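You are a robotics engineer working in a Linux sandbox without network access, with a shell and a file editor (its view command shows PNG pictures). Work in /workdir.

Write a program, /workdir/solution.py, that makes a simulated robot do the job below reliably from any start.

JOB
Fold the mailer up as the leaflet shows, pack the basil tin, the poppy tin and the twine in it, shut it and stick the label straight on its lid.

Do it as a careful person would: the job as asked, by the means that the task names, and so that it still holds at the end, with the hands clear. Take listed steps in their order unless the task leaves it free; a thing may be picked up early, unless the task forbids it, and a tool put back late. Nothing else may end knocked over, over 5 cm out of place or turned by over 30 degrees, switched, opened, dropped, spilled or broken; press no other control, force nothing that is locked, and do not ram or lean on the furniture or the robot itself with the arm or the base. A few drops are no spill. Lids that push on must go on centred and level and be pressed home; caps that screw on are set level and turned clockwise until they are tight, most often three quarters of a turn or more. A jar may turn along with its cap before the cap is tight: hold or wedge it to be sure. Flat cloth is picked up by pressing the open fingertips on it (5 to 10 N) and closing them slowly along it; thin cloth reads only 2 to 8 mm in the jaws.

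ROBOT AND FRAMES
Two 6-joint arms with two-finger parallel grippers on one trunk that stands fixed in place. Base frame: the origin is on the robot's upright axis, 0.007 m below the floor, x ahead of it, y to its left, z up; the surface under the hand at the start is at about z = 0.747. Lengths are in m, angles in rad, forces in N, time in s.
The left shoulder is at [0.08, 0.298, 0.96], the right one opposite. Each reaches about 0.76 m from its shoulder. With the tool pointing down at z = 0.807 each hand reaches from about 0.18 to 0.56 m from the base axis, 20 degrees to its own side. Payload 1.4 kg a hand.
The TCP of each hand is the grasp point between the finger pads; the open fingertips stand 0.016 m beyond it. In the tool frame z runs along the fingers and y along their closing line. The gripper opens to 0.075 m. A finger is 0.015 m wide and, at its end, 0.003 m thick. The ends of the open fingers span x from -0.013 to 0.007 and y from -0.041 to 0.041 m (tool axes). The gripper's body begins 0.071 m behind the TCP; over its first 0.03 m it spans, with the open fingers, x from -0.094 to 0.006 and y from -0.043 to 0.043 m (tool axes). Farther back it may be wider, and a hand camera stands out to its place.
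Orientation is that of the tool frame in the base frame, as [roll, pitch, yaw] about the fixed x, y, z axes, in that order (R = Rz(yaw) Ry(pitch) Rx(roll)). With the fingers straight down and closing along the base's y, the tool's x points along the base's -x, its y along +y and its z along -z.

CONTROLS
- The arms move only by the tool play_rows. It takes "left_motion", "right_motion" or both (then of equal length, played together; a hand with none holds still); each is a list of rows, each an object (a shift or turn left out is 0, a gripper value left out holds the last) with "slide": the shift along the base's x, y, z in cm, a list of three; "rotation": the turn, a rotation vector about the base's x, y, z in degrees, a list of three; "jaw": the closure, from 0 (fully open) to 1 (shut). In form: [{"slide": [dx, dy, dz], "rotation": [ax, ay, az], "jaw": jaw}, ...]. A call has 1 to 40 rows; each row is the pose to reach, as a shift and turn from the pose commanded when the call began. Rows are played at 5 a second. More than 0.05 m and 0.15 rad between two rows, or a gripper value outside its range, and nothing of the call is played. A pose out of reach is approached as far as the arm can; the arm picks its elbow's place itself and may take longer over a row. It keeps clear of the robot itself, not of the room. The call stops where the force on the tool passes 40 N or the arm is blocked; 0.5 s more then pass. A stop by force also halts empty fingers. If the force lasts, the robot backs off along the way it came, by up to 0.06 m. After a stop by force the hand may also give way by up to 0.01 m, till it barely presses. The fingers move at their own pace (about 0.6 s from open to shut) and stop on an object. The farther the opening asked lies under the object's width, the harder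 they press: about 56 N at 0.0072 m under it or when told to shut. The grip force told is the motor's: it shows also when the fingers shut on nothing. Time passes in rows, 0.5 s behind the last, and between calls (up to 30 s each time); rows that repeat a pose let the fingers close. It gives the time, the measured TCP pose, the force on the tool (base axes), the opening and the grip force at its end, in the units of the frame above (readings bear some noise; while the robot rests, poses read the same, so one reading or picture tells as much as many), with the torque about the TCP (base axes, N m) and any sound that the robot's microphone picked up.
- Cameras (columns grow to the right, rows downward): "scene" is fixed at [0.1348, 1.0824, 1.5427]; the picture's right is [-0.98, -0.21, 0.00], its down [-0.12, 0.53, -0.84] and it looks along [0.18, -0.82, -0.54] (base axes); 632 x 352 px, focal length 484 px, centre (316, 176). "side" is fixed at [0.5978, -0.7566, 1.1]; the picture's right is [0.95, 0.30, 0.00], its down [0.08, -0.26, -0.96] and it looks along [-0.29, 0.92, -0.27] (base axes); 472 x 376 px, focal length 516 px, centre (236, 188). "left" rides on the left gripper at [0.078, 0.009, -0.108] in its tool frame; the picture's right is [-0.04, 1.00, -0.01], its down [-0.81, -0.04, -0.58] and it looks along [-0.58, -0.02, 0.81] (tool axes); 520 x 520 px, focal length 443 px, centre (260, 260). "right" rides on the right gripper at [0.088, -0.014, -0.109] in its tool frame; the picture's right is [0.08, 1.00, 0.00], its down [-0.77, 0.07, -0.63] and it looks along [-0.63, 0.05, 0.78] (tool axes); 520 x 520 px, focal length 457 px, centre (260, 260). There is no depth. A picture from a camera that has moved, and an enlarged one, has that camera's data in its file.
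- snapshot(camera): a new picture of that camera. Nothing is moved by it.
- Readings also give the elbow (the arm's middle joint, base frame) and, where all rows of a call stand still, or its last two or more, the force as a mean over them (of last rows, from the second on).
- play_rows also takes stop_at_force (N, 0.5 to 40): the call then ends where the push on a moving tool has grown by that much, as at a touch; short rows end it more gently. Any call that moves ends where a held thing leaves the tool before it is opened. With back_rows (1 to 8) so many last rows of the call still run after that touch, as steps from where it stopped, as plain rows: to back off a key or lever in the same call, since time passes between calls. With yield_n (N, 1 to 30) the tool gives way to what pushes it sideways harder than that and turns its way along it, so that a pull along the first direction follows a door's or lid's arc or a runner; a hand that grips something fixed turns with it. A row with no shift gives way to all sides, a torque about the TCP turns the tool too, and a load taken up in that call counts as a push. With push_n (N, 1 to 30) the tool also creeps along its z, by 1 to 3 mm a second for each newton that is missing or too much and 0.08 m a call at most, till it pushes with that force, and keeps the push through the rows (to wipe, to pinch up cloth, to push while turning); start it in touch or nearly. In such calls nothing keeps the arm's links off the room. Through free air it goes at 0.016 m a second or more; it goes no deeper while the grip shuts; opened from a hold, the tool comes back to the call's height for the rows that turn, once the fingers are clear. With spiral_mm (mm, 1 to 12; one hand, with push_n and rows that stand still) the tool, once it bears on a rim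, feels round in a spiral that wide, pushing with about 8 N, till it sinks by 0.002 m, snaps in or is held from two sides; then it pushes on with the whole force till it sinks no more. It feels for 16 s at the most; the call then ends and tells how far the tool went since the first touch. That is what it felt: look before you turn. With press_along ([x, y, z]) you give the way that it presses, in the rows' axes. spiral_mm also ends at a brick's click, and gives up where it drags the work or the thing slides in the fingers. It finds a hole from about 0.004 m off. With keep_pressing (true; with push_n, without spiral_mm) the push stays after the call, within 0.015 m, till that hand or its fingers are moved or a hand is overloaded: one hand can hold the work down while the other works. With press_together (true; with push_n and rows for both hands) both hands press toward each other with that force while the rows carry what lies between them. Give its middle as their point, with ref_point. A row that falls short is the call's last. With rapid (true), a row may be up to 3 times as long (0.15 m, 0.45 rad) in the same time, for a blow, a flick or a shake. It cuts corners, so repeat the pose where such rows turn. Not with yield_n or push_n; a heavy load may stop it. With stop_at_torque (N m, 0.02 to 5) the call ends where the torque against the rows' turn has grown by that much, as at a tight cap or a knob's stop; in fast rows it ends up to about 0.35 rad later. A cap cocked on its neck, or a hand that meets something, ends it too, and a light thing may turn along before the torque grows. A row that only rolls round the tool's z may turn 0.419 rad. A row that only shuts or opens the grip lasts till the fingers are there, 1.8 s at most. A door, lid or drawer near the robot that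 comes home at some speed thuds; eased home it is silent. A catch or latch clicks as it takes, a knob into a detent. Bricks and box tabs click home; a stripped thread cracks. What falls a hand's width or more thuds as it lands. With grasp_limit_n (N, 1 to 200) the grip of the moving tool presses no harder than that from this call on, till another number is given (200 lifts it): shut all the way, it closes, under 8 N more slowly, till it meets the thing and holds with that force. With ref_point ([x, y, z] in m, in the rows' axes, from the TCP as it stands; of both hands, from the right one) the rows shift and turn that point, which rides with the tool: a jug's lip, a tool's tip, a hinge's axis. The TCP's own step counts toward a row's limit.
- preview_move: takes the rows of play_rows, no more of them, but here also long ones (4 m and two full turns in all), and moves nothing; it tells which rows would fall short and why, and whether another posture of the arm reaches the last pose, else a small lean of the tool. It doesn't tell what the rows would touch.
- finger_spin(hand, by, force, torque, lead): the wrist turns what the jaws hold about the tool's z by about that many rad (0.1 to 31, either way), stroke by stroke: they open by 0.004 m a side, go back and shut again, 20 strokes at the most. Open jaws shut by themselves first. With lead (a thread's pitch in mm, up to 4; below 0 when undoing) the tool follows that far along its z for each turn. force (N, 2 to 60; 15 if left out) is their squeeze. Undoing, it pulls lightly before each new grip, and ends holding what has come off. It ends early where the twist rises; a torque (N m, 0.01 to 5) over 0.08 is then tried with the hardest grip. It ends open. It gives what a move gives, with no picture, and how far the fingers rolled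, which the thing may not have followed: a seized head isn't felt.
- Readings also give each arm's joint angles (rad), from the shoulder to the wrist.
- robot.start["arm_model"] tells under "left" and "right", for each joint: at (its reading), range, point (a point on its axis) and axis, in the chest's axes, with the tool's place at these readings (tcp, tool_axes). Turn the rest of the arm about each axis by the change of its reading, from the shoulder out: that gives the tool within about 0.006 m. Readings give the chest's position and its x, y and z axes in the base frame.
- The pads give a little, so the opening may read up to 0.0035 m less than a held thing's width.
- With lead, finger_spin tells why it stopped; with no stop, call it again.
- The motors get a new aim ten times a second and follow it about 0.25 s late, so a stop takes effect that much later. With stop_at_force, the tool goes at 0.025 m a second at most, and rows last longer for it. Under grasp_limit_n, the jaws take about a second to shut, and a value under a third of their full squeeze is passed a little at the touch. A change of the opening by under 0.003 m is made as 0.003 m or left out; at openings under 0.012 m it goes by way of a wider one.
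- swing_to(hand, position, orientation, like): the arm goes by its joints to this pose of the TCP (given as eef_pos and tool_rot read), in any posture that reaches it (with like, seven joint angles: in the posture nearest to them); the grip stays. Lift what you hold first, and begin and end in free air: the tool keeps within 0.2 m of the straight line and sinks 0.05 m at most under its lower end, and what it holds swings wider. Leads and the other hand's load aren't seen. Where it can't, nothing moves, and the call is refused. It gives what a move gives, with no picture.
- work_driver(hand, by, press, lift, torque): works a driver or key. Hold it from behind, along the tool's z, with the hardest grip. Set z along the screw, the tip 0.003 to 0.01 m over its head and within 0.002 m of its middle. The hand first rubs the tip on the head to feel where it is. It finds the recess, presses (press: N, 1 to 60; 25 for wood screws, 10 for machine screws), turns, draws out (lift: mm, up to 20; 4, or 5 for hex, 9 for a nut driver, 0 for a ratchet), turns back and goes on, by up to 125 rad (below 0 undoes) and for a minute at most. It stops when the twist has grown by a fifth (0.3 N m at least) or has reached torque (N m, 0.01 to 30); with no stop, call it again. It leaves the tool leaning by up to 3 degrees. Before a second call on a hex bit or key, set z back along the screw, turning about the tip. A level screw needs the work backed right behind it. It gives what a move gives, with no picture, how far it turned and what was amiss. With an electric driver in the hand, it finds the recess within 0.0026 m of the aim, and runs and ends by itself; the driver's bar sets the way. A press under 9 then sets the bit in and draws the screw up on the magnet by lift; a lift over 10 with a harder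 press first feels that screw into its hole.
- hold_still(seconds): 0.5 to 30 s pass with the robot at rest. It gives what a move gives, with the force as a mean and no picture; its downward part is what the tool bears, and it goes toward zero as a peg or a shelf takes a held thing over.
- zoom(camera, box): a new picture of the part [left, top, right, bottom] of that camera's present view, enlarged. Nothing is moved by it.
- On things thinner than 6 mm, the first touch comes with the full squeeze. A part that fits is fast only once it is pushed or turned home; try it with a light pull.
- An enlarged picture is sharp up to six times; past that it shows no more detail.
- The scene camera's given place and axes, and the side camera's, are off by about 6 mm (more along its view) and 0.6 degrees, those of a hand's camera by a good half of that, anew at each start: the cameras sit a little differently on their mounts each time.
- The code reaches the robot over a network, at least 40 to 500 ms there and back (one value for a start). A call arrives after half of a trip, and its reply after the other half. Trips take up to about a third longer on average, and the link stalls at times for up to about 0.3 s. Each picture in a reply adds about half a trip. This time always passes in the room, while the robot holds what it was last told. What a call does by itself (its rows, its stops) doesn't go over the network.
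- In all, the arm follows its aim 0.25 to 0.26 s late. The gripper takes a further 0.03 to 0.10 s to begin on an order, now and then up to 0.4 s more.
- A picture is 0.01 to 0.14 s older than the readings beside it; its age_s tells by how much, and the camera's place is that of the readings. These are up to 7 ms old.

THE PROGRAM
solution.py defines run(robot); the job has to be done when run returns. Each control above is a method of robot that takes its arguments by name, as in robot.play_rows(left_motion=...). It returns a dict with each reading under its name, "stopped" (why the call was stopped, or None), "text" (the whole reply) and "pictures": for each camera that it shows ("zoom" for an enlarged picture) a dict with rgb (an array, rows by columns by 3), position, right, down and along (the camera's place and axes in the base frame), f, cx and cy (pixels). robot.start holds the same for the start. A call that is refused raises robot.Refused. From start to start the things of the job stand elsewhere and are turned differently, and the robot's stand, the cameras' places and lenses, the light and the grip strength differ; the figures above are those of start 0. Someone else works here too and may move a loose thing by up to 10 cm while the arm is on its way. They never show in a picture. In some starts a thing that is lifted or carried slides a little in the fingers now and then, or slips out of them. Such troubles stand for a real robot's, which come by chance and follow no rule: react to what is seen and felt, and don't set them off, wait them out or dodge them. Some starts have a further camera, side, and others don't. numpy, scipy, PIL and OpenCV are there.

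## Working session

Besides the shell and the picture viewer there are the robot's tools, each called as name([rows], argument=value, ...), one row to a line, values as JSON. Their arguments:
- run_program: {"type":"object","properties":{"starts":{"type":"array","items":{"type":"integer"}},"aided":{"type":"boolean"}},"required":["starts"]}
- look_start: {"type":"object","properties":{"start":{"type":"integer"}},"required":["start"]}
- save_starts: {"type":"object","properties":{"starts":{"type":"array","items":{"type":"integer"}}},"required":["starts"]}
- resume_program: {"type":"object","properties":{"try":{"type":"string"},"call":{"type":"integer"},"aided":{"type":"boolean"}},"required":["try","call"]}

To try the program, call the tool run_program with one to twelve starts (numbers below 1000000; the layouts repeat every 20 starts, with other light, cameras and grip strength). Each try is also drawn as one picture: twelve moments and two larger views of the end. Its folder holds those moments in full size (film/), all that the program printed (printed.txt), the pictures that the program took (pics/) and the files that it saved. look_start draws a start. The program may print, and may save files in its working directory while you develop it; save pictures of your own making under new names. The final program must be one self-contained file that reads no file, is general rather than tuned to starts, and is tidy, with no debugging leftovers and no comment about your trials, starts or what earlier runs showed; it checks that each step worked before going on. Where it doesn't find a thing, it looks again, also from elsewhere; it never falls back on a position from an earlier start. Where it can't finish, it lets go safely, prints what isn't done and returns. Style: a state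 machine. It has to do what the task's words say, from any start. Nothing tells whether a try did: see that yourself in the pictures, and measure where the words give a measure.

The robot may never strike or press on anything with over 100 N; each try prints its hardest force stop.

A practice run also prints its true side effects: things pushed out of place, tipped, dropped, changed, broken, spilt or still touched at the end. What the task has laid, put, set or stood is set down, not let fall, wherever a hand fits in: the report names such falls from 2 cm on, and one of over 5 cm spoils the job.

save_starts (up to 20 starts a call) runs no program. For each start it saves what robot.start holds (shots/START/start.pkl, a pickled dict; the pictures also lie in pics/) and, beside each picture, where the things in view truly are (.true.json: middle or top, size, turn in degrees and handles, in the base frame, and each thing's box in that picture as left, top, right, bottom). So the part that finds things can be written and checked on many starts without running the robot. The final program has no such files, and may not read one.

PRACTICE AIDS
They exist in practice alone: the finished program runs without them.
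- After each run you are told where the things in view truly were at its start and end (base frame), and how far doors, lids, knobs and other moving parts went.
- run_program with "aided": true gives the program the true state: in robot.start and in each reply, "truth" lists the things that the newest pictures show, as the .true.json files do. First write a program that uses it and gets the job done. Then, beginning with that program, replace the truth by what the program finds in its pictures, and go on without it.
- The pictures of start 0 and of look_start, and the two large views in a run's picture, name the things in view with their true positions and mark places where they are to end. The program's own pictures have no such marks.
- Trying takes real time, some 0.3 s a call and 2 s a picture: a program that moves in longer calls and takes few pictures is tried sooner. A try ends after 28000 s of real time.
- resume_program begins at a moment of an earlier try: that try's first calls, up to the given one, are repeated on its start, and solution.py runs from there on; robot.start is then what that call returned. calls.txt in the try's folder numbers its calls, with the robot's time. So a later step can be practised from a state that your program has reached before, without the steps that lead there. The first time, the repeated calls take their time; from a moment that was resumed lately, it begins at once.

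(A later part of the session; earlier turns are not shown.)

```bash
cd /workdir; cat src/d_arm.py src/e_site.py
```

```text
# -------------------------------------------------------------------- arms

OPEN = 75.0
TIP = pose(16 * Z)
STAND = (-200, -440, 0), (166, 440, 850)


class Trouble(Exception):
    """A step did not work."""


class OutOfReach(Trouble):
    """A hand can't get to where it is wanted."""


def pointing(fingers, camera):
    """Hand orientation from the way the fingers point and the side on which the camera stands out."""
    z = unit(np.asarray(fingers, float))
    y = unit(np.cross(z, camera))
    return np.array([np.cross(y, z), y, z]).T


def box_distance(points, low, high):
    beyond = np.maximum(np.subtract(low, points), np.subtract(points, high))
    return np.linalg.norm(np.maximum(beyond, 0), axis=-1) + np.minimum(beyond.max(-1), 0)


@lru_cache(None)
def hand_shape(gap):
    """Balls (x, y, z, radius) that outline a hand, in the frame of its fingertips."""
    balls = []
    for back in (0, 8, 15, 22, 32, 42, 50, 57, 69):
        reach = np.interp(back, (0, 22, 42, 57), (7, 29, 55, 94))
        thick = np.interp(back, (0, 27, 69), (1.6, 6.5, 23.7))
        balls += [(x, s * (gap / 2 + y), -back, 0) for x in np.linspace(6.5, -reach, 2 + back // 12)
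                  for y in (0, thick) for s in (1, -1)]
    balls += [(x, y, -92, 12) for x in np.linspace(-82, -6, 5) for y in np.linspace(-31, 31, 4)]
    balls += [(-44, 0, z, 33) for z in (-125, -150)] + [(-44, 0, -182, 42)]
    return np.array(balls + [(x, 0, -124, 8) for x in (10, 30, 50)] + [(85, 0, -124, 25)])


class Arm:
    """One arm: what it was told, what it reads, and where its fingertips truly are."""

    # Errors of the readings: base pose, joint zeros, sag per torque, joint scale, camera mount, lens.
    BASE, ZERO, SAG, SCALE, MOUNT, LENS = (slice(6 * k, 6 * k + 6) for k in range(6))
    SPREAD = np.r_[15, 15, 15, 0.015, 0.015, 0.02, 0.01, 0.02, 0.02, 0.05, 0.03, 0.06,
                   1e-6, 0.001, 0.001, 0.01, 0.008, 1e-6, [0.005] * 6, 3, 3, 3, [0.005] * 3, 0.008, 0.004, 0.004]
    PLAY = vec(3.5, 2.0, 1.2, 1.1, 2.2, 1.3) / 1000
    STIFFNESS = vec(80, 80, 80, 10, 10, 10)
    MIDDLE = vec(0, 0.8, 1.5, 0.6, 0, 0)

    def __init__(self, side, start):
        self.side, self.sign = side, 1 if side == "left" else -1
        self.chain = Chain(start["arm_model"][side], np.array(start["chest position"]))
        self.errors = np.zeros(len(self.SPREAD))
        self.friction, self.bias = vec(6.5, 27, 16, 18, 17, 15) / 1000, vec(0, -4.5, -1.5, 0, 0, 0) / 1000
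        self.aim = self.read_pose(start)
        self.way, self.gap_aim = np.zeros(6), 1000 * start[side + "_finger_gap"]
        self.push, self.turned, self.carrying, self.taken_at = np.zeros(3), None, [], None
        self.update(start)
        picture = Picture(start["pictures"][side])
        self.mount, self.lens = inv(self.read @ TIP) @ picture.told, (picture.f, picture.centre)
        self.goal, self.sights, self.fingers = self.tip, [], []

    def read_pose(self, reply):
        turn = Rotation.from_euler("xyz", reply[self.side + "_tool_rot"]).as_matrix()
        return pose(1000 * np.array(reply[self.side + "_eef_pos"]), turn)

    def update(self, reply):
        self.read = self.read_pose(reply)
        self.q = self.chain.joints(reply[self.side + "_joint angles"])
        finer = self.chain.inverse(self.read)
        if np.abs(finer - self.q).max() < 0.01:
            self.q = finer
        self.lag = self.chain.inverse(self.aim) - self.q
        self.slack = np.clip((self.lag - self.bias) / self.friction, -1, 1)
        self.gap = 1000 * reply[self.side + "_finger_gap"]
        self.force = np.array(reply[self.side + "_ft_force"])

    def joint_errors(self, q, slack, errors):
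        return (errors[self.ZERO] + errors[self.SAG] * self.chain.load(q) + errors[self.SCALE] * (q - self.MIDDLE)
                - self.PLAY * slack)

    def tip_at(self, q, slack, errors):
        true = self.chain.forward(q + self.joint_errors(q, slack, errors))
        return self.base_error(errors) @ true @ TIP

    def base_error(self, errors):
        return pose(self.chain.base) @ nudge(errors[self.BASE]) @ pose(-self.chain.base)

    @property
    def tip(self):
        return self.tip_at(self.q, self.slack, self.errors)

    def joints_for(self, tip):
        """The readings at which the fingertips truly stand at this pose."""
        true = self.chain.inverse(inv(self.base_error(self.errors)) @ tip @ inv(TIP))
        return true - self.joint_errors(true - self.errors[self.ZERO], 0, self.errors)

    def margin(self, tip):
        return self.chain.margin(self.joints_for(tip))

    def joints_near(self, tip):
        """The same, but clear of the joints' stops: where need be the hand turns a little about its fingertips."""
        def misfit(q):
            T = self.tip_at(q, 0, self.errors)
            return np.r_[(T - tip)[:3, 3], 15 * rot_log(T[:3, :3] @ tip[:3, :3].T)]

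        def slopes(q):
            return np.vstack([self.levers(q), 15 * self.chain.jacobian(q)[3:]])

        q, bounds = self.joints_for(tip), (self.chain.low + 0.08, self.chain.high - 0.08)
        if self.chain.margin(q) < 0.08:
            q = least_squares(misfit, np.clip(q, *bounds), slopes, bounds, "dogbox", xtol=1e-4, max_nfev=60).x
            if np.any(apart(self.tip_at(q, 0, self.errors), tip) > vec(3, 0.5)):
                raise OutOfReach(f"the {self.side} arm can't reach {tip[:3, 3].round()}")
        return q

    def balls(self, q, gap, laden=True, true=True):
        """Middles and radii of balls that outline the hand, what it carries and the forearm; truly, or as read."""
        (*_, elbow, wrist, centre, _), (*_, pitch, swing, _) = self.chain.frames(q)[1:]
        hand = np.vstack([hand_shape(round(self.gap if self.carrying else gap)), *self.carrying * laden])
        links = np.vstack([np.linspace(wrist, elbow, 7), centre - 45 * swing, centre - 74 * swing,
                           wrist + 10 * pitch, wrist - 10 * pitch])
        errors = true * self.errors
        middles = apply(self.tip_at(q, 0, errors), hand[:, :3]), apply(self.base_error(errors), links)
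        return np.vstack(middles), np.r_[hand[:, 3], 42, [36] * 6, 38, 38, 40, 40]

    def stand_room(self, q):
        """How far the arm is from the robot's stand, going by the readings as the robot's own guard does."""
        points, radii = self.balls(q, self.gap, true=False)
        return (box_distance(points, *STAND) - radii).min()

    def drag(self, q):
        """How far each moving joint trails its aim."""
        return self.friction + vec(0, 0.002 * (abs(self.chain.load(q)[1]) - 9), 0, 0, 0, 0)

    def levers(self, q):
        J = self.chain.jacobian(q)
        return J[:3] + np.cross(J[3:].T, TIP[2, 3] * J[3:, 5]).T

    def bend(self, q):
        """Matrix of how far (rad) the joints yield to a newton on the fingertips."""
        return (self.levers(q) / self.STIFFNESS).T / 1000

    def lead(self, q, way, push):
        """The aim that brings the joints to q against their friction and play, with the fingertips pushing."""
        free, strain = q + way * (self.drag(q) + self.PLAY) + self.bias, self.bend(q) @ push
        aims = (free + share * strain for share in np.linspace(1, 0.1, 19 * push.any()))
        return next((aim for aim in aims if self.stand_room(aim) > 3), free)

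    def give(self):
        """Matrix of how far (mm) the fingertips yield to a newton."""
        return self.levers(self.q) @ self.bend(self.q)

    def short(self):
        """What is left (mm) of the way to the goal."""
        return (self.goal - self.tip)[:3, 3]

    def strained(self):
        """Whether the force that is read is more than the joints' friction."""
        return np.linalg.norm(self.force) > 20

    def place_camera(self, picture):
        """Corrects a picture's pose and lens by what is known of this arm's errors."""
        picture.pose = self.tip @ inv(self.read @ TIP) @ picture.told @ nudge(self.errors[self.MOUNT])
        zoom, *shift = self.errors[self.LENS]
        picture.f, picture.centre = picture.f * (1 + zoom), picture.centre + picture.f * np.array(shift)

    def pixel_misfit(self, matches, camera, errors):
        points, pixels, normals = matches
        local, (zoom, *shift), (f, centre) = apply(inv(camera), points), errors[self.LENS], self.lens
        return np.sum((centre + f * ((1 + zoom) * local[:, :2] / local[:, 2:] + shift) - pixels) * normals, 1)

    def add_sight(self, matches, camera):
        """Keeps matches between known points and pixels, allowing for a little unmodelled error at each pose."""
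        matches = [column[::len(column) // 100 + 1] for column in matches]
        r = self.pixel_misfit(matches, camera, self.errors)
        J = np.array([self.pixel_misfit(matches, camera @ nudge(v), self.errors) - r
                      for v in np.diag(np.repeat([0.5, 0.0015], 3))]).T
        noise = np.diag(0.7 ** 2 + 2 * r ** 2) + J @ J.T
        self.sights.append((self.q, self.slack, matches, np.linalg.inv(np.linalg.cholesky(noise))))

    def calibrate(self):
        def misfit(errors):
            mount = self.mount @ nudge(errors[self.MOUNT])
            return np.concatenate(
                [self.pixel_misfit(matches, mount, errors) for matches in self.fingers]
                + [white @ self.pixel_misfit(matches, self.tip_at(q, slack, errors) @ mount, errors)
                   for q, slack, matches, white in self.sights])

        self.errors, _ = gauss_newton(misfit, self.errors, self.SPREAD, 2, 50)
        self.errors, _ = gauss_newton(misfit, self.errors, self.SPREAD, 1, 3)
        self.goal = self.tip


class Body:
    """Both arms and the cameras."""

    def __init__(self, robot):
        self.robot = robot
        self.left, self.right = self.arms = Arm("left", robot.start), Arm("right", robot.start)
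        self.card_green = {"left": 0.3, "right": 0.3, "scene": 0.3}
        self.scene_error = np.eye(4)
        self.scene_view = Picture(robot.snapshot(camera="scene")["pictures"]["scene"])
        self.heard, self.resting = "", False

    def note(self, reply):
        for arm in self.arms:
            arm.update(reply)
        self.heard += " ".join(re.findall("heard:.*", reply["text"]))
        self.resting = False

    def play(self, aims, **options):
        """Plays lists of (joint aim, gap), one for each arm that moves, as rows."""
        steps = [{arm: (arm.chain.forward(np.clip(q, arm.chain.low + 0.01, arm.chain.high - 0.01)), gap)
                  for arm, (q, gap) in zip(aims, step)} for step in zip(*aims.values())]
        hitches = 0
        while steps:
            rows = [{arm: (arm.aim, arm.gap_aim) for arm in aims}]
            for ends in steps:
                last = rows[-1]
                parts = 1 + int(max(max(np.divide(apart(last[arm][0], ends[arm][0]), (49, 0.147))) for arm in aims))
                rows += [{arm: (blend(last[arm][0], end, (k + 1) / parts), gap) for arm, (end, gap) in ends.items()}
                         for k in range(parts)]
            chunk, steps = rows[1:41], rows[41:]
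            motions = {arm.side + "_motion": [
                {"slide": ((T[:3, 3] - arm.aim[:3, 3]) / 10).tolist(),
                 "rotation": np.degrees(rot_log(T[:3, :3] @ arm.aim[:3, :3].T)).tolist(),
                 "jaw": float(np.clip(1 - gap / OPEN, 0, 1))}
                for T, gap in (row[arm] for row in chunk)] for arm in aims}
            reply = self.robot.play_rows(**motions, **options)
            ended = reply["stopped"] or re.search(rf"would meet|out of reach[^(]*\b{len(chunk)}\b", reply["text"])
            for arm in aims:
                arm.aim, arm.gap_aim = (arm.read_pose(reply), chunk[-1][arm][1]) if ended else chunk[-1][arm]
            self.note(reply)
            if ended:
                self.regain()
            passing = re.search(r"row (\d+)[^:\n]*: the (arm would meet|held thing left)", reply["text"])
            dropped = "left the tool" in reply["text"] and any(arm.carrying for arm in aims)
            stopped = dropped or reply["stopped"] and not passing
            if passing and not dropped and len(rows) > 2 and hitches < 6:
                hitches += 1
                steps = rows[int(passing[1]) + max(1, hitches - 1):] or rows[-1:]
            elif stopped or ended and any(apart(arm.read, chunk[-1][arm][0])[0] > 35 and not arm.push.any()
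                                          for arm in aims):
                for arm in aims:
                    arm.goal, arm.push, arm.turned = arm.tip, np.zeros(3), None
                    arm.carrying = [] if dropped else arm.carrying
                raise Trouble(f"a move was stopped: {reply['stopped']}") if stopped else OutOfReach("a move fell short")

    def regain(self):
        """After a call that ended early the commanded poses are unknown; a swing to a given pose settles each."""
        for arm in self.arms:
            place, turn = arm.aim[:3, 3] / 1000, Rotation.from_matrix(arm.aim[:3, :3]).as_euler("xyz")
            try:
                self.note(self.robot.swing_to(hand=arm.side, position=place.tolist(), orientation=turn.tolist()))
            except self.robot.Refused:
                arm.aim = arm.read

    def move(self, paths, speed=60.0, **options):
        """Moves one or both arms in step. A waypoint gives any of: fingertip pose, gap, force to push with."""
        aims = {arm: [] for arm in paths}
        last = {arm: [arm.gap_aim, arm.push, arm.goal] for arm in paths}
        turned = {arm: arm.q - arm.PLAY * arm.slack if arm.turned is None else arm.turned for arm in paths}
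        ways = {arm: arm.way for arm in paths}
        for step in zip(*paths.values()):
            ends, count = {arm: list(last[arm]) for arm in paths}, 1
            for arm, waypoint in zip(paths, step):
                for part in waypoint if isinstance(waypoint, tuple) else [waypoint]:
                    ends[arm][np.ndim(part)] = part
                (gap0, push0, T0), (gap, push, T) = last[arm], ends[arm]
                change = (*apart(T0, T), abs(gap - gap0), np.linalg.norm(push - push0))
                count = max(count, 1 + int(max(change / vec(speed / 5, min(0.13, speed / 500), 20, speed / 20))))
            for arm in paths:
                (gap0, push0, T0), (gap, push, T) = last[arm], ends[arm]
                for t in np.arange(1, count + 1) / count:
                    q = arm.joints_near(blend(T0, T, t))
                    moved = np.abs(q - turned[arm]) > 0.002
                    ways[arm] = np.where(moved, np.sign(q - turned[arm]), ways[arm])
                    turned[arm] = np.where(moved, q, turned[arm])
                    if T is T0:
                        strain = arm.bend(q) @ (push - push0)
                        ways[arm] = np.where(np.abs(strain) > arm.friction, np.sign(strain), ways[arm])
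                    aims[arm].append((arm.lead(q, ways[arm], push0 + t * (push - push0)), gap0 + t * (gap - gap0)))
            last = ends
        for arm in paths:
            (_, arm.push, arm.goal), arm.way, arm.turned = last[arm], ways[arm], turned[arm]
        self.play(aims, **options)

    def settle(self, *arms, tolerance=1.2, tries=3):
        """Takes out what friction left of the last move; for hands in free air."""
        for _ in range(tries):
            aims = {}
            for arm in arms:
                stretched = arm.q[2] < 0.62
                if apart(arm.tip, arm.goal)[0] > tolerance + 6 * stretched and not arm.strained():
                    q = arm.joints_near(arm.goal)
                    short = q - (arm.q - arm.PLAY * arm.slack)
                    back = short * arm.way < -0.003
                    arm.way = np.where(back, -arm.way, arm.way)
                    aim = np.where(back, arm.lead(q, arm.way, arm.push), arm.q + arm.lag + short)
                    aims[arm] = [(aim, arm.gap_aim)] * 2
            if not aims:
                return
            self.play(aims)

    def look(self, arm):
        """A picture from a hand's camera, once the arms have come to rest."""
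        if not self.resting:
            self.note(self.robot.hold_still(seconds=0.7))
            self.resting = True
        data = self.robot.snapshot(camera=arm.side)["pictures"][arm.side]
        picture = Picture(data, self.card_green[arm.side])
        arm.place_camera(picture)
        return picture

    def overview(self, points=None):
        """A picture from the scene camera, enlarged about the given points."""
        self.scene_view.pose = self.scene_view.told @ self.scene_error
        if points is None:
            data = self.robot.snapshot(camera="scene")["pictures"]["scene"]
        else:
            pixels = self.scene_view.project(points).reshape(-1, 2)
            low = np.clip(pixels.min(0) - 4, 0, self.scene_view.size - 30)
            high = np.clip(pixels.max(0) + 4, low + 30, self.scene_view.size)
            data = self.robot.zoom(camera="scene", box=[int(v) for v in (*low, *high)])["pictures"]["zoom"]
        picture = Picture(data, self.card_green["scene"])
        picture.pose = picture.told @ self.scene_error
        return picture


# ------------------------------------------------------------ hand placing

class Site:
    """Hand poses about a frame, written for the left hand and mirrored for the right one."""

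    def __init__(self, frame, arm):
        self.frame, self.mirror = frame, vec(1, arm.sign, 1)

    def __call__(self, point, attitude, gap=0.0, finger=None):
        """Waypoint with the fingertips' middle at the point, or the tip of the finger that lies toward `finger`."""
        R = pointing(*(self.mirror * way for way in attitude))
        aside = 0 if finger is None else np.sign(R[:, 1] @ (self.mirror * finger)) * gap / 2
        return self.frame @ pose(self.mirror * point - aside * R[:, 1], R), gap

    def force(self, *newtons):
        return (self.frame[:3, :3] @ (self.mirror * newtons),)


def lean(ahead, inward, camera):
    """Attitude of fingers that point down, leaning by so many degrees ahead and toward the other arm."""
    return vec(np.tan(np.radians(ahead)), -np.tan(np.radians(inward)), -1), camera


def bulge(attitude, way, length):
    """How far the shut fingers stand out from their tips' middle in a direction, over so much of their length."""
    outline = [(x, y * (1.6 + 0.18 * back), -back) for back in (0, length) for x in (6.5, -7 - back) for y in (1, -1)]
    return (np.array(outline) @ pointing(*attitude).T @ way).max()


def bearing(degrees):
    """Camera side that is turned outward from the robot's side by so much."""
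    return rot(Z, -degrees) @ -X


def feeder_distance(label, points):
    """Distance from the feeder, and from the end of the label that stands out over it."""
    local = apply(inv(label), points)
    return np.minimum(box_distance(local, (-20, -61, -99), (101, 61, 2)),
                      box_distance(local, (-43, -31, -2), (0, 31, 2)))


def zone_distance(zones, point):
    """Distance along the table from the nearest of the zones, each given by points that span it."""
    return -max(cv2.pointPolygonTest(cv2.convexHull(zone[:, :2].astype(np.float32)), point[:2].tolist(), True)
                for zone in zones)


def swung(panel, degrees, point):
    """Where a point of the flat blank gets to when its panel alone is folded."""
    return apply(hinge(*PANELS[panel][1:3], degrees), point)


class Good:
    """A tin or the twine: an upright drum."""

    def __init__(self, top, radius):
        self.top, self.radius = top, radius

    def distance(self, points):
        return np.maximum(np.hypot(*(points - self.top).T[:2]) - self.radius, points[:, 2] - self.top[2])


class Workplace(Body):
    """What is known of the things on the table, and moves that keep clear of them."""

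    def __init__(self, robot):
        super().__init__(robot)
        self.mailer, self.feeder, self.goods = None, None, {}
        self.folds, self.measured, self.utmost = (dict.fromkeys(PANELS, 0.0) for _ in range(3))
        self.fixed = set()

    @property
    def table(self):
        return self.mailer[2, 3] - CARD / 2

    def other(self, arm):
        return self.left if arm is self.right else self.right

    def site(self, arm, offset=0 * Z):
        return Site(pose(offset) @ self.mailer @ pose(1.0 * Z), arm)

    def rest(self, arm):
        return pose((250, arm.sign * 430, 985), pointing((0.1, 0.1 * arm.sign, -1), (-1, -0.6 * arm.sign, 0))), OPEN

    def gauge(self, arm, *ignored):
        """A function that tells how much room (mm) the arm has at given joint angles and gap."""
        card, idle = cKDTree(card_points(self.mailer, self.folds)), self.other(arm)
        middles, sizes = idle.balls(idle.q, idle.gap)
        obstacles = {"card": lambda points: card.query(points, distance_upper_bound=90)[0] - CARD,
                     "stand": lambda points: box_distance(points, *STAND) - 2,
                     "arm": lambda points: (cdist(points, middles) - sizes).min(1) - 15,
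                     **{name: good.distance for name, good in self.goods.items()}}
        if self.feeder is not None:
            obstacles["feeder"] = lambda points: feeder_distance(self.feeder, points)

        def room(q, gap):
            points, radii = arm.balls(q, gap)
            distances = [distance(points) for name, distance in obstacles.items() if name not in ignored]
            distances.append(points[:, 2] - self.table + 20 * (radii == 0))
            return min((np.array(distances) - radii).min(), arm.stand_room(q) - 4)

        return room

    def ease(self, arm, waypoints, room):
        """The least room at these waypoints, with the joints' stops counted in; below zero they can't be used."""
        joints = [(arm.joints_for(tip), gap) for tip, gap in waypoints]
        return min(min(200 * (arm.chain.margin(q) - 0.05), room(q, gap)) for q, gap in joints)

    def travel(self, arm, waypoint, speed=200):
        """Takes a hand through free air, by the shortest of a few routes that keeps clear of everything."""
        (goal, gap), room = waypoint, self.gauge(arm)
        if np.allclose(goal, arm.goal) and gap == arm.gap_aim:
            return

        def detours(tip):
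            ways = -70 * tip[:3, 2], 70 * Z, 150 * Z - 40 * X, vec(-20, 110 * arm.sign, 70)
            return [[]] + [[arm.joints_for(T)] for T in (pose(way) @ tip for way in ways) if arm.margin(T) > 0]

        ends = [arm.joints_near(arm.goal), arm.joints_near(goal)]
        middles = [[], [arm.joints_for(self.rest(arm)[0])]]
        routes = [np.array(ends[:1] + sum(stops, []) + ends[1:])
                  for stops in product(detours(arm.goal), middles, detours(goal))]
        first, last, best = room(ends[0], arm.gap), room(ends[1], gap), (-np.inf, None)
        for stops in sorted(routes, key=lambda route: np.abs(np.diff(route, axis=0)).sum()):
            joints = np.vstack([np.linspace(a, b, 2 + int(np.abs((b - a) * (2, 2, 1.5, 1, 1, 1)).max() / 0.11))[1:]
                                for a, b in zip(stops, stops[1:])])
            gaps, steps = np.linspace(arm.gap_aim, gap, len(joints) + 1)[1:], np.arange(len(joints))
            wanted = np.minimum(first + 2 * steps, last + 2 * steps[::-1]).clip(max=20) - 2
            spare = min(room(q, g) - least for q, g, least in zip(joints, gaps, wanted))
            if spare > best[0] + 1:
                best = spare, [(arm.tip_at(q, 0, arm.errors), g) for q, g in zip(joints[:-1], gaps)]
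            if spare >= 0:
                break
        self.trace(f'{arm.side} travel spare {best[0]:.0f} ends {first:.0f} {last:.0f}', best[0] < 0 or last < 2)
        if best[0] < -14:
            raise OutOfReach(f"the {arm.side} hand has no free way to {goal[:3, 3].round()}")
        self.move({arm: best[1] + [waypoint]}, speed)

    def look_from(self, arm, waypoint):
        """Takes a picture from this waypoint, or from as near to it as the hand gets."""
        with suppress(OutOfReach):
            self.travel(arm, waypoint)
        return self.look(arm)

    def view(self, arm, point, distance, turned=0):
        """Takes a picture of a point from above, the camera's bearing as near to the given one as there is room."""
        room, options = self.gauge(arm), []
        toward = unit((arm.chain.base - point) * (1, 1, 0))
        for slant, side in product((10, 22, 35, 48), (0, 45, -45, 90, -90)):
            up = Z * np.cos(np.radians(slant)) + toward * np.sin(np.radians(slant))
            R = pointing(-up, rot(Z, -arm.sign * side) @ toward) @ rot(Y, 24)
            waypoint = pose(point + distance * up - R @ (85, 0, -124), R), arm.gap_aim if arm.carrying else OPEN
            options.append((min(15, self.ease(arm, [waypoint], room)) - slant / 10 - abs(side - turned) / 45, waypoint))
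        return self.look_from(arm, max(options, key=lambda option: option[0])[1])
```

```bash
cd /workdir; cat src/f_job.py; cat exp/dev.py; cat tools/lidm.py; cat show; ls runs | tail -8
```

```text
# ---------------------------------------------------------- finding things

# Views of the blank: fingertip place, lean ahead and inward, camera bearing, gap.
CALIBRATION_VIEWS = [((30, 80, 170), 10, 0, 0, OPEN), ((40, 90, 130), 0, 0, 0, 0), ((30, 130, 80), 0, 45, 70, 0),
                     ((60, 130, 70), 10, 35, -40, OPEN), ((0, 120, 70), 0, 0, -60, 0), ((-40, 110, 60), 0, 0, 90, 0),
                     ((-40, 40, 70), 25, 20, 40, 0), ((130, 100, 80), 35, 10, 20, 0), ((150, 90, 90), 0, 15, 120, 0),
                     ((40, 110, 80), -25, 35, 120, 0)]
GOODS = "basil tin", "poppy tin", "twine"
# Points of the table whose views together cover what the left and the right hand can reach.
GOODS_SEARCH = [(480, 280), (320, 300), (640, 330), (470, 480), (600, 120), (230, 300), (400, 40), (280, 480),
                (620, 520), (260, 130), (230, 390), (230, 210), (700, 180), (400, 400), (600, -20)]
FEEDER_SEARCH = [(480, -290), (400, -420), (640, -420), (640, -180), (340, -200)]
# How the sides and the lid stand where they have not stayed shut.
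SPRUNG_OPEN = [{side + " outer": 52, side + " top": 30, side + " inner": 74} for side in ("left", "right")]
SPRUNG_OPEN.append({"lid": 48, "flap": 60})


class Seeing(Workplace):
    def clear_view(self):
        """Takes the hands to where they hide least of the table from the scene camera."""
        table = np.array(list(product(range(220, 620, 30), range(-260, 320, 30), [742])))

        def waiting(arm):
            places = [hinge(arm.chain.base, Z, arm.sign * degrees) @ self.rest(arm)[0] for degrees in (0, 45, -70)]
            return min(places, key=lambda T: self.scene_view.hidden(table, arm.balls(arm.joints_for(T), OPEN)).sum())

        self.move({arm: [self.rest(arm), waiting(arm)] for arm in self.arms}, 200)

    def find_mailer(self):
        self.clear_view()
        self.mailer, score = find_blank(self.overview(), 742.0)
        picture = self.overview(apply(self.mailer, 1.15 * BLANK_RIM[0]))
        picture.card_green = self.card_green["scene"] = card_green_at(picture, self.mailer)
        sight = sight_blank(picture, inv(self.mailer) @ picture.pose, 30, 0.03)
        if not sight or sight[3] < 0.3:
            self.mailer = None
            raise Trouble("the mailer is not to be seen")
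        (points, pixels, normals), share = sight[2:]

        def level(v):
            return self.mailer @ pose(v[:3], rotvec(v[3] * Z))

        def misfit(v):
            return np.sum((picture.project(apply(level(v), points), picture.told @ nudge(v[4:])) - pixels) * normals, 1)

        spread = np.r_[50, 50, 15, 0.2, [4] * 3, [0.007] * 3]
        v, _ = gauss_newton(misfit, np.zeros(10), spread, 3, 100)
        v, _ = gauss_newton(misfit, v, spread, 3)
        self.mailer, self.scene_error = level(v), nudge(v[4:])
        self.trace(f'scene {score:.2f} {share:.2f} {len(points)}')

    def calibrate(self, arm, views):
        """Learns the errors of an arm's readings from pictures of the flat blank."""
        out = []
        for point, ahead, inward, side, gap in views:
            waypoint = self.site(arm)(point, lean(ahead, inward, bearing(side)), gap)
            if self.ease(arm, [waypoint], self.gauge(arm)) < 8:
                out += ['-']
                continue
            picture = self.look_from(arm, waypoint)
            if not arm.sights:
                picture.card_green = self.card_green[arm.side] = card_green_at(picture, self.mailer)
            if len(arm.fingers) < 4:
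                arm.fingers.append(finger_edges(picture, arm.mount @ nudge(arm.errors[arm.MOUNT]), arm.gap))
            sight = sight_blank(picture, inv(self.mailer) @ picture.pose)
            if sight and sight[3] > 0.5:
                points, pixels, normals = sight[2]
                arm.add_sight((apply(self.mailer, points), pixels, normals), self.mailer @ sight[0])
                arm.calibrate()
            out += ['%.1f' % apart(self.mailer @ sight[0] @ inv(arm.mount @ nudge(arm.errors[arm.MOUNT])), arm.tip)[0] if sight and sight[3] > 0.5 else 'x']
        self.trace(arm.side[0] + ' cal ' + ' '.join(out))

    def find_things(self, attempt):
        self.find_mailer()
        self.travel(self.left, self.rest(self.left))
        self.calibrate(self.right, CALIBRATION_VIEWS[:2])
        self.find_feeder()
        self.calibrate(self.right, CALIBRATION_VIEWS[2:8])
        self.travel(self.right, self.rest(self.right))
        self.calibrate(self.left, CALIBRATION_VIEWS[:8])
        self.find_goods()

    def unsettled(self):
        """The folds that were worked on since they were last measured, and so may have come out any way."""
        return [name for name in PANELS if self.folds[name] != self.measured[name]]

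    def measure(self, pictures, loose=()):
        """Fits the mailer's place and folds to the pictures, and gives the share of its edges that were found."""
        self.utmost.update({name: max(self.utmost[name], self.folds[name]) for name in self.unsettled()})
        ranges = {name: np.arange(-48 if "front ear" in name else 0, self.utmost[name] + 12, 4)
                  for name in loose if name not in ("floor", *self.fixed)}
        guesses = [self.folds] + [self.measured] * (self.measured != self.folds)
        guesses += [{**self.folds, **sprung} for sprung in SPRUNG_OPEN if set(sprung) <= set(loose)]
        guesses = [{**guess, "floor": tipped} for guess in guesses
                   for tipped in [0] + [guess["back"] - 4] * bool(15 < guess["back"] < 42)]
        views = [CardView(picture, self.arms) for picture in pictures]
        mailer, folds, share = fit_shape(views, self.mailer, guesses, ranges, self.fixed)
        self.fitted(pictures, mailer, folds, share, loose)
        if share > 0.4:
            self.mailer, self.measured = mailer, dict(folds)
            self.folds.update(folds)
        return share

    def survey(self, *doubtful, height=190):
        """Measures the mailer, if need be more than once; hands that hold nothing go where they see it well."""
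        share, loose = 1, {*self.unsettled(), *doubtful}
        outlooks = {arm: self.site(arm)((-60, 160, height), lean(17, 4, Y), OPEN) for arm in self.arms}
        for _ in range(4):
            expected, doubting = self.mailer, share < 0.55
            for arm in sorted(self.arms, key=lambda arm: -self.ease(arm, [outlooks[arm]], self.gauge(arm))):
                if not arm.push.any() and not arm.carrying:
                    self.travel(arm, outlooks[arm])
            pictures = [self.look(arm) for arm in self.arms]
            if doubting:
                around = card_points(self.mailer, self.folds)[:, None] + np.outer((-100, 100), X + Y)
                pictures, loose = pictures + [self.overview(around)], PANELS
            share = self.measure(pictures, [name for name in PANELS if name in loose])
            if share > (0.4 if doubting else 0.55) and apart(expected, self.mailer)[0] < 25:
                return
        raise Trouble("the mailer can't be made out")

    def label_in(self, picture, guess=None):
        """The pose of the label on its feeder, or None."""
        if guess is None:
            guess = find_label(TopView(picture, self.arms, self.table + 75, 3.0))
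        label = None if guess is None else fit_label(picture, self.arms, guess, vec(12, 12, 4, 0.02, 0.02, 0.1))
        return None if label is None else pose(label[:3, 3], rot(Z, yaw_of(label)))

    def goods_in(self, picture):
        view = TopView(picture, self.arms, self.table + 20, 1.0)
        return {name: Good(*drum) for name, drum in {**find_tins(view), **find_twine(view)}.items()}

    def find_feeder(self):
        """Looks for the label where it was last seen, then all over the right of the table."""
        places = [] if self.feeder is None else [(self.feeder[:3, 3], 240)]
        places += [(vec(x, y, self.table + 75), 360) for x, y in FEEDER_SEARCH]
        for place, distance in places:
            label = self.label_in(self.view(self.right, place, distance))
            if label is not None:
                self.feeder = label
                return
        raise Trouble("the label is not to be seen")

    def find_goods(self, names=GOODS):
        """Looks into the mailer if it is folded up, then all over the left of the table."""
        places = [(apply(self.mailer, (-5, y, 20)), 240) for y in (-45, 45) if self.fixed]
        places += [(vec(x, y, self.table), 420 if x > 250 else 280) for x, y in GOODS_SEARCH]
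        for place, distance in places:
            self.goods.update(self.goods_in(self.view(self.left, place, distance)))
            if all(name in self.goods for name in names):
                return
        raise Trouble("not to be seen: " + ", ".join(name for name in names if name not in self.goods))




import pickle, os, time, sys, zlib, copy, traceback
np.set_printoptions(precision=1,suppress=True,linewidth=200)
FINE=1.5; STATE=None; GLANCE='^$'; VIEW=['scene',(0,0,70),400]; STOP=None; AID=('measure','spot_goods','spot_label','check_label'); LOG=[]; steps=None; DRY=False
def say(*a):
    with open('trace.txt','a') as f: print(*a,file=f)
class Spy:
    """development wrapper: counts calls, keeps truth"""
    def __init__(s,robot): s.r=robot; s.start=robot.start; s.Refused=robot.Refused; s.n=0; s.seen={}; s.t=0
    @property
    def truth(s): return list(s.seen.values())
    def __getattr__(s,name):
        def f(**k):
            r=getattr(s.r,name)(**k); s.n+=1; s.t=r.get('time',s.t)
            if s.n>2200: say('TOO MANY CALLS'); raise Halt
            if name in('zoom','snapshot'):
                s.seen.update({t['name']:t for t in r.get('truth') or []})
                if 'heard' in r['text']: say('  [%d]'%s.n,r['text'])
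            else:
                s.seen={}; s.grip={h:r.get(h+'_grip_force',0) for h in('left','right')}
                extra=[l for l in r['text'].split('\n') if not l.startswith(('time','stops so','left_','right_','chest','left joints','right joints'))]
                big=[(h[0],np.round(r[h+'_ft_force'])) for h in('left','right') if np.linalg.norm(r.get(h+'_ft_force',0))>33]
                if big: say('  [%d] force'%s.n,*big[0])
                extra=[l.replace('; the commanded pose is now the measured one','').replace('out of reach, approached as far as the arm can: ','') for l in extra]
                if extra: say('  [%d]'%s.n,extra)
            return r
        return f
def save(job,tag):
    r=job.robot
    pickle.dump(({k:v for k,v in job.__dict__.items() if k not in('robot','mishaps','attempts')},r.n),open(f'state_{r.n}_{tag}.pkl','wb'))
def restore(robot,path):
    d,n=pickle.load(open(path,'rb')); job=Job.__new__(Job); job.__dict__.update(d); job.robot=robot; job.mishaps=Trouble,robot.Refused; robot.n=n; job.attempts=Counter(); return job
for _c in (Arm,Chain,Picture,Good):
    _c.__module__='__main__'; setattr(sys.modules['__main__'],_c.__name__,_c)
def peek(job,cam,P,w):
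    if cam not in job.robot.start['pictures'] and not STATE: cam='scene'
    if not hasattr(job,'_pk'): job._pk={}
    if cam in('left','right'):
        a=getattr(job,cam); p=job._pk[cam]=job._pk.get(cam) or job.look(a); p.pose=a.tip@a.mount@nudge(a.errors[a.MOUNT])
    if cam not in job._pk: job._pk[cam]=Picture(job.robot.snapshot(camera=cam)['pictures'][cam])
    p=job._pk[cam]; P=apply(job.mailer,P); u=p.project(P); h=w*p.f/np.linalg.norm(P-p.pose[:3,3])/2
    job.robot.zoom(camera=cam,box=[int(v) for v in (*np.clip(u-h,0,p.size-10),*np.clip(u+h,10,p.size))])
TN={'front wall':'front','back wall':'back','lid':'lid','tuck flap':'flap'}
for _s in('left','right'): TN.update({_s+' front ear':_s+' front ear',_s+' back ear':_s+' back ear',_s+' outer wall':_s+' outer',_s+' wall top':_s+' top',_s+' inner wall':_s+' inner',_s+' lid wing':_s+' wing'})
CEN={'floor':(0,0,0),'front':(-81.3,0,0),'back':(81.7,0,0),'lid':(161.5,0,0)}
for _n,_s in(('left',1),('right',-1)):
    for _k,_v in{'front ear':(-80.2,123.5),'back ear':(80.1,123.5),'inner':(0,192.2),'outer':(0,131),'top':(0,161.9),'wing':(162.2,112.1)}.items(): CEN[f'{_n} {_k}']=(_v[0],_s*_v[1],0)
def true_state(T):
    folds={TN[t['name'][7:]]:t['now'] for t in T if t['name'][7:] in TN}; C={TN[t['name'][7:]]:t['centre'] for t in T if t['name'][7:] in TN}
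    m=[t for t in T if t['name']=='mailer']
    for t in T if m else []:
        n=TN.get(t['name'][7:],''); wall=n.split()[1] if n.endswith('ear') else None
        if wall and wall not in folds and not m[0]['tilt']:
            a=rot(Z,-m[0]['yaw']-90)@t['axis']*(1 if n[0]=='l' else -1); folds[wall]=np.degrees(np.arctan2(a[2]*(1 if wall=='back' else -1),a[0]))
    if not m: return None,folds
    C['floor']=m[0]['centre']; P=panel_poses(folds)
    def known(n): return n=='floor' or (n in folds and known(PANELS[n][0]))
    N=[n for n in C if known(n) and n in CEN]
    A=np.array([apply(P[n],CEN[n]) for n in N]); B=1000*np.array([C[n] for n in N]); yaw=np.radians(m[0]['yaw']+90)
    if len(N)>2:
        a=(A-A.mean(0))[:,:2]@[1,1j]; b=(B-B.mean(0))[:,:2]@[1,1j]; yaw=np.clip(np.angle((b*a.conj()).sum()),yaw-.009,yaw+.009)
    R=rotvec(yaw*Z); return pose(B.mean(0)-R@A.mean(0),R),folds

def abbr(k): return ''.join(w[0] for w in k.split()).upper()+('l' if k=='flap' else 'loor' if k=='floor' else '')
def log(job,kind,pictures,**k):
    def light(p): p=copy.copy(p); p.rgb=cv2.imencode('.png',p.rgb)[1]; return p
    def arm(a): a=copy.copy(a); a.sights=a.fingers=[]; return a
    with open('log.pkl','ab') as f: pickle.dump(dict(kind=kind,n=job.robot.n,step=job.step_name,pictures=[light(p) for p in pictures],arms=[arm(a) for a in job.arms],mailer=job.mailer,folds=dict(job.folds),goods=dict(job.goods),feeder=job.feeder,tie=getattr(job,'tie',None),truth=job.robot.truth,**k),f)
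def tell(job,tag):
    M,f=true_state(job.robot.truth)
    d=np.eye(4) if M is None else inv(job.mailer)@job.tie@M; shown=job.__dict__.setdefault('shown',{}); ch={k:v for k,v in f.items() if abs(v-shown.get(k,0))>FINE}; shown.update(ch)
    tilt=[t['tilt'] for t in job.robot.truth if t['name']=='mailer']
    say(' ',tag,'[%d]'%job.robot.n,'d',d[:3,3].round().astype(int),'%.1f'%yaw_of(d),'tilt%s'%tilt if tilt!=[0] else '',' '.join(abbr(k)+('=%.0f' if FINE>1 else '=%.1f')%v for k,v in ch.items()))
    return M,f
def trace(job,tag,cond=True):
    if cond: say('   ',tag)
def glance(job,tag):
    if re.search(GLANCE,job.step_name+' '+tag): peek(job,*VIEW); tell(job,tag)
class Halt(BaseException): pass
def checkpoint(job,step,attempt):
    job.step_name=step.name; save(job,step.name); say(f'{step.name} #{attempt} call {job.robot.n} t {job.robot.t:.0f}'); SEQ.append(step.name)
    if step.name==STOP or attempt>=TRIES.get(step.name,9): raise Halt
SEQ=[]; TRIES={}
DBG=[]
def fitted(job,pictures,m,ff,share,loose):
    log(job,'measure',pictures,measured=dict(job.measured),fixed=set(job.fixed),loose=loose,fit=(m,ff,share)); M,f=true_state(job.robot.truth)
    d=inv(job.mailer)@m; ch=' '.join(abbr(k)+'=%.0f'%v for k,v in ff.items() if abs(v-job.measured[k])>6)
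    s='  fit [%d] %.2f moved %.0f %.0f %.1f %s'%(job.robot.n,share,*d[:2,3],yaw_of(d),ch)
    if M is not None:
        d=inv(job.tie@M)@m; s+=' | err %.1f %.1f %.1f '%(*d[:2,3],yaw_of(d))+' '.join(f'{abbr(k)}={ff[k]:.0f}/{v:.0f}' for k,v in f.items() if abs(ff[k]-v)>(3 if k in('front','back') else 6))
    say(s)
_gi,_li=Job.goods_in,Job.label_in
def goods_in(job,p):
    log(job,'goods',[p]); F=_gi(job,p)
    T={t['name']:apply(job.tie,1000*vec(*t['centre'])) for t in job.robot.truth if t['name'] in GOODS}
    say('  goods [%d]'%job.robot.n,*[n[0]+str(g.top[:2].astype(int))+('err'+str((g.top-T[n])[:2].round().astype(int)) if n in T else '') for n,g in F.items()]); return F
def true_label(job):
    return next((job.tie@pose(1000*np.array(t['centre']),rot(Z,t['yaw']+90)) for t in job.robot.truth if t['name']=='label'),None)
def held(job,p,L,kind='held',**k):
    log(job,kind,[p],**k); T=true_label(job)
    say(' ',kind,'[%d]'%job.robot.n,None if L is None else '%s %.1f'%(L[:3,3].round(),yaw_of(L))+('' if T is None else ' err %s %.1f'%((L-T)[:3,3],yaw_of(L)-yaw_of(T))),'%.2f'%DBG[-1][1])
def label_in(job,p,guess=None):
    L=_li(job,p,guess); held(job,p,L,'label',guess=guess); return L
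Job.fitted,Job.goods_in,Job.label_in,Job.held=fitted,goods_in,label_in,held
_print=print
def print(*a,**k):
    _print(*a,**k)
    if not k and a and str(a[0]).startswith(('Trouble','Not done','The ')): say('!!',*a)
def finale(job):
    job.clear_view(); peek(job,'scene',(0,0,40),320); M,f=tell(job,'end'); L=true_label(job)
    if M is not None and L is not None: L=inv(job.tie@M)@L; print('label at',L[:3,3],'%.1f'%yaw_of(L))
_find=Job.find_mailer
def find_mailer(job):
    _find(job); job.z0=job.mailer[2,3]
    if job.robot.truth: job.tie=job.mailer@inv(true_state(job.robot.truth)[0])
Job.find_mailer,Job.trace,Job.glance,Job.checkpoint=find_mailer,trace,glance,checkpoint
_settle=Job.settle
def settle(job,*arms,**k):
    a=arms[0]; s0=a.short(); _settle(job,*arms,**k)
    if np.linalg.norm(a.short())>4.5: say('    unsettled [%d]'%job.robot.n,s0.round(),a.short().round(),'q',a.q,'lag',(1000*a.lag).round(),'F',a.force.round())
Job.settle=settle
def run(robot):
    global STATE
    if robot.start.get('time',9)<1: STATE=None
    if isinstance(STATE,dict): STATE=STATE[min(STATE,key=lambda t:abs(t-robot.start['time']))]
    job=restore(Spy(robot),STATE) if STATE else Job(Spy(robot))
    try: steps(job) if steps else job.run(Step[job.step_name] if STATE else Step.FIND) or finale(job)
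    except Halt: pass
    except Exception: print(traceback.format_exc()[-600:]); say(traceback.format_exc())
    print(' '.join(f'{k}{v if v>1 else ""}' for k,v in Counter(SEQ).items()))
exec(open('/workdir/tools/logs.py').read())
import glob
def first(run,step):
    fs=sorted(glob.glob(f'/workdir/runs/{run}/state_*_{step}.pkl'),key=lambda f:int(f.split('_')[-3 if '_' in step else -2]))
    return restore(R(),fs[0]) if fs else None
def grip(job,arm,st,deg,lift,fol,inw,depth=203,y=48,ahead=0):
    turn=rot(Y,fol*(90-deg))
    return Site(st,arm)(swung('back',deg,(depth+lift,y,0)),[turn@w for w in lean(ahead,inw,Y)])[0]
if __name__=='__main__':
  for run in sorted(os.path.basename(p) for p in glob.glob('/workdir/runs/09[28]_*')):
    job=first(run,'LEFT_SIDE')
    if not job: continue
    s=run[-3:]+' '
    for arm,name in (job.right,'left side'),(job.left,'right side'):
        st=job.stations[name]; s+=' | %s %d,%d,%d '%(name[0],*st[:2,3],round(yaw_of(st)))
        for inw in 32,42,52:
            s+=' '+','.join('%d'%(100*arm.margin(grip(job,arm,st,*a,inw))) for a in ((61,0,.4),(90,0,1),(88,72,1)))
    print(s)
#!/bin/bash
# show RUN FROM TO
sed -n "/^$2/,/^$3/p" /workdir/runs/$1/trace.txt | grep -v "held thing\|lid gap 2" | sed 's/ q \[.*//; s/| err [-0-9.]* [-0-9.]* [-0-9.]*/|/; s/ [LR][TI]=[0-9]*\/[0-9]*//g; s/  */ /g' | cut -c1-${4:-150}
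099_start237
099_start238
099_start239
099_start241
099_start249
100_start234
101_start234
102_start234
```

```bash
cd /workdir; cat runs/102_start234/trace.txt | cut -c1-170; for s in 214 220 232 230 235 236 237 238 239 241 249; do echo == $s; ./show 099_start$s SHUT HOME 130 | head -14; done
```

```text
FLAP #0 call 677 t 0
    lid gap 2.5
  fit [687] 0.94 moved 7 -2 -0.1  | err 1.7 0.7 0.3 
    left wing 45:2.9/-2 90:2.3/2 135:3.1/2
    wing gap 5.8
  flap 18 [702] d [ 2 -4  0] 0.2  LW=172 Fl=30 L=2 LI=99 LO=90 RW=94 B=90 LFE=90 F=89
  flap 50 [704] d [ 2 -4  0] 0.2  Fl=59
  flap 80 [706] d [ 2 -4  0] 0.2  Fl=74
  flap 100 [708] d [ 2 -4  0] 0.2  Fl=81
  flap 115 [710] d [ 2 -4  0] 0.3  Fl=100
  flap 122 [712] d [ 2 -4  0] 0.4  Fl=110 RT=83
  flap 124 [714] d [ 2 -5  0] 0.5  Fl=116
  flap 75 [716] d [ 4 -5  0] 1.4  Fl=74
    flap 18:5.8/-6 50:5.0/-6 80:4.0/4 100:4.2/9 115:5.3/5 122:6.1/2 124:6.5/-0 75:0.9/2
  fit [724] 0.96 moved 8 -6 1.4 Fl=59 LW=104 | err 3.1 1.0 0.0 
  fit [729] 0.95 moved -0 0 0.0  | err 3.0 1.1 0.0 
SHUT #0 call 729 t 1441
  pushed [  8.   3. -10.] [738] d [-3 -1  0] -0.1  Fl=102 L=24 LW=103
  pinched 29.5 of 45.9 [740] d [-1 -1  0] -0.3  Fl=112
!! Trouble in shutting the lid: the fingers missed the flap
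  fit [751] 0.70 moved 4 -5 1.7  | err 2.8 1.3 0.1 
SHUT #1 call 751 t 1491
== 214
SHUT #0 call 711 t 1514
 pinched 42.2 of 45.9 [722] d [-2 -1 0] -1.0 Fl=116 L=13 B=91 LBE=90 LI=98 LO=90 LW=103 RW=95 LFE=90 F=89
 lid 70 [5. 0. 3.] 38.8 [730] d [0 0 0] 0.3 Fl=114 L=74
 fit [744] 0.92 moved -2 -3 0.3 L=89 Fl=87 | 
HOME #0 call 744 t 1573
== 220
SHUT #0 call 648 t 1615
 pinched 43.9 of 46.0 [659] d [-3 0 0] -0.2 Fl=116 L=14 B=91 LI=95 LW=103 LO=90 RW=96 LFE=90 F=89
 lid 70 [5. 2. 3.] 40.5 [667] d [1 0 0] 0.8 L=79 B=89
 fit [678] 0.95 moved -4 -3 0.6 L=92 Fl=84 | 
HOME #0 call 678 t 1685
== 232
SHUT #0 call 697 t 1409
 pinched 38.9 of 45.9 [706] d [-3 0 0] -0.0 Fl=116 L=14 B=91 LBE=90 LI=86 LW=103 LO=90 RW=92 LFE=90 F=89
 lid 70 [5. 1. 2.] 35.0 [714] d [3 1 0] 0.6 Fl=106 L=76
 fit [725] 0.93 moved -5 -3 1.1 L=92 Fl=84 |
HOME #0 call 725 t 1459
== 230
SHUT #0 call 643 t 1435
 unsettled [646] [ 3. -2. -0.] [-6. 1. -2.]
 unsettled [651] [ 2. -5. 0.] [-1. 0. -8.]
 pinched 44.0 of 46.0 [654] d [-3 0 0] -0.1 Fl=116 L=11 B=91 LW=103 LI=98 LO=90 RW=96 LFE=90 F=89
 lid 70 [ 3. 0. -2.] 40.0 [662] d [7 0 0] 0.6 Fl=110 L=72
 fit [673] 0.96 moved -2 -4 0.6 L=93 Fl=84 | 
HOME #0 call 673 t 1496
== 235
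SHUT #0 call 741 t 1558
 pinched 43.8 of 45.8 [752] d [-3 0 0] -0.1 Fl=116 L=15 B=91 LI=98 LW=103 LO=90 RW=96 LFE=90 F=89
 lid 70 [5. 1. 1.] 39.8 [760] d [2 1 0] 0.6 Fl=114 L=77
 fit [771] 0.90 moved -4 -3 0.4 L=94 Fl=82 | 
HOME #0 call 771 t 1614
== 236
SHUT #0 call 668 t 1364
 unsettled [676] [-2. 1. -4.] [ -1. -5. -35.]
 pinched 28.6 of 45.9 [679] d [-34 -2 0] 1.3 L=11 B=91 Fl=61 RW=94 LW=103 LI=88 LO=90 RT=81
!! Trouble in shutting the lid: the fingers missed the flap
 fit [690] 0.87 moved -34 -2 1.8 L=9 |
 fit [692] 0.87 moved 0 -0 -0.1 |
SHUT #1 call 692 t 1415
 fit [697] 0.95 moved -1 -1 0.3 |
 fit [702] 0.92 moved -1 0 -0.0 |
 right travel spare 2 ends 74 -1
 left travel spare 0 ends 74 -1
 dragged [array([-15., -8., 1.]), array([-13., 12., 4.])]
 fit [712] 0.96 moved 46 0 -1.5 |
 fit [714] 0.96 moved -0 -0 0.0 |
== 237
SHUT #0 call 771 t 1718
 unsettled [779] [-5. -3. -4.] [ -9. -1. -10.]
 pinched 42.4 of 45.7 [782] d [-2 1 0] -0.1 Fl=116 L=12 B=91 LBE=90 LI=86 LW=103 LO=90 RW=96 LFE=90 F=89
 lid 70 [4. 3. 2.] 38.5 [790] d [ 2 -1 0] -0.1 Fl=112 L=77
 fit [801] 0.94 moved -6 -7 -0.4 L=100 Fl=75 |
HOME #0 call 801 t 1779
== 238
SHUT #0 call 649 t 1440
 unsettled [657] [8. 5. 4.] [-5. -5. -6.]
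 pinched 42.5 of 46.0 [660] d [-3 0 0] -0.1 Fl=116 L=12 B=91 LBE=90 LI=99 LW=103 LO=90 RW=94 LFE=90 F=89
 lid 70 [ 4. -1. 1.] 39.6 [668] d [2 1 0] -0.7 L=72
 fit [679] 0.97 moved -5 -5 0.5 L=102 Fl=87 | 
HOME #0 call 679 t 1501
== 239
SHUT #0 call 668 t 1290
 unsettled [676] [-1. 2. 3.] [ 4. -0. 4.]
 pinched 41.6 of 46.0 [679] d [-4 1 0] -0.1 Fl=116 L=14 B=91 LI=99 LW=103 LO=90 RW=95 LFE=90 F=89
 lid 70 [6. 2. 3.] 36.6 [687] d [2 2 0] 0.2 Fl=111 L=76
 fit [698] 0.98 moved -4 -2 0.7 L=102 Fl=87 | 
HOME #0 call 698 t 1343
== 241
SHUT #0 call 752 t 1569
 pinched 45.8 of 45.9 [766] d [-2 2 0] 0.3 Fl=116 L=12 B=91 LI=99 LW=103 LO=90 RW=93 LFE=90 F=89
 lid 70 [1. 3. 1.] 42.1 [774] d [6 3 0] 0.8 L=73
 fit [785] 0.97 moved -2 -4 0.1 L=91 Fl=85 | 
HOME #0 call 785 t 1628
== 249
SHUT #0 call 665 t 1452
 pinched 42.9 of 46.0 [676] d [-2 2 0] -0.1 Fl=116 L=11 B=91 LBE=90 LI=98 LO=90 LW=103 RW=93 LFE=90 F=89
 lid 70 [5. 2. 3.] 39.3 [684] d [2 2 0] 0.9 Fl=112 L=78
 fit [695] 0.96 moved -1 -4 1.0 L=92 Fl=84 | 
HOME #0 call 695 t 1513
```

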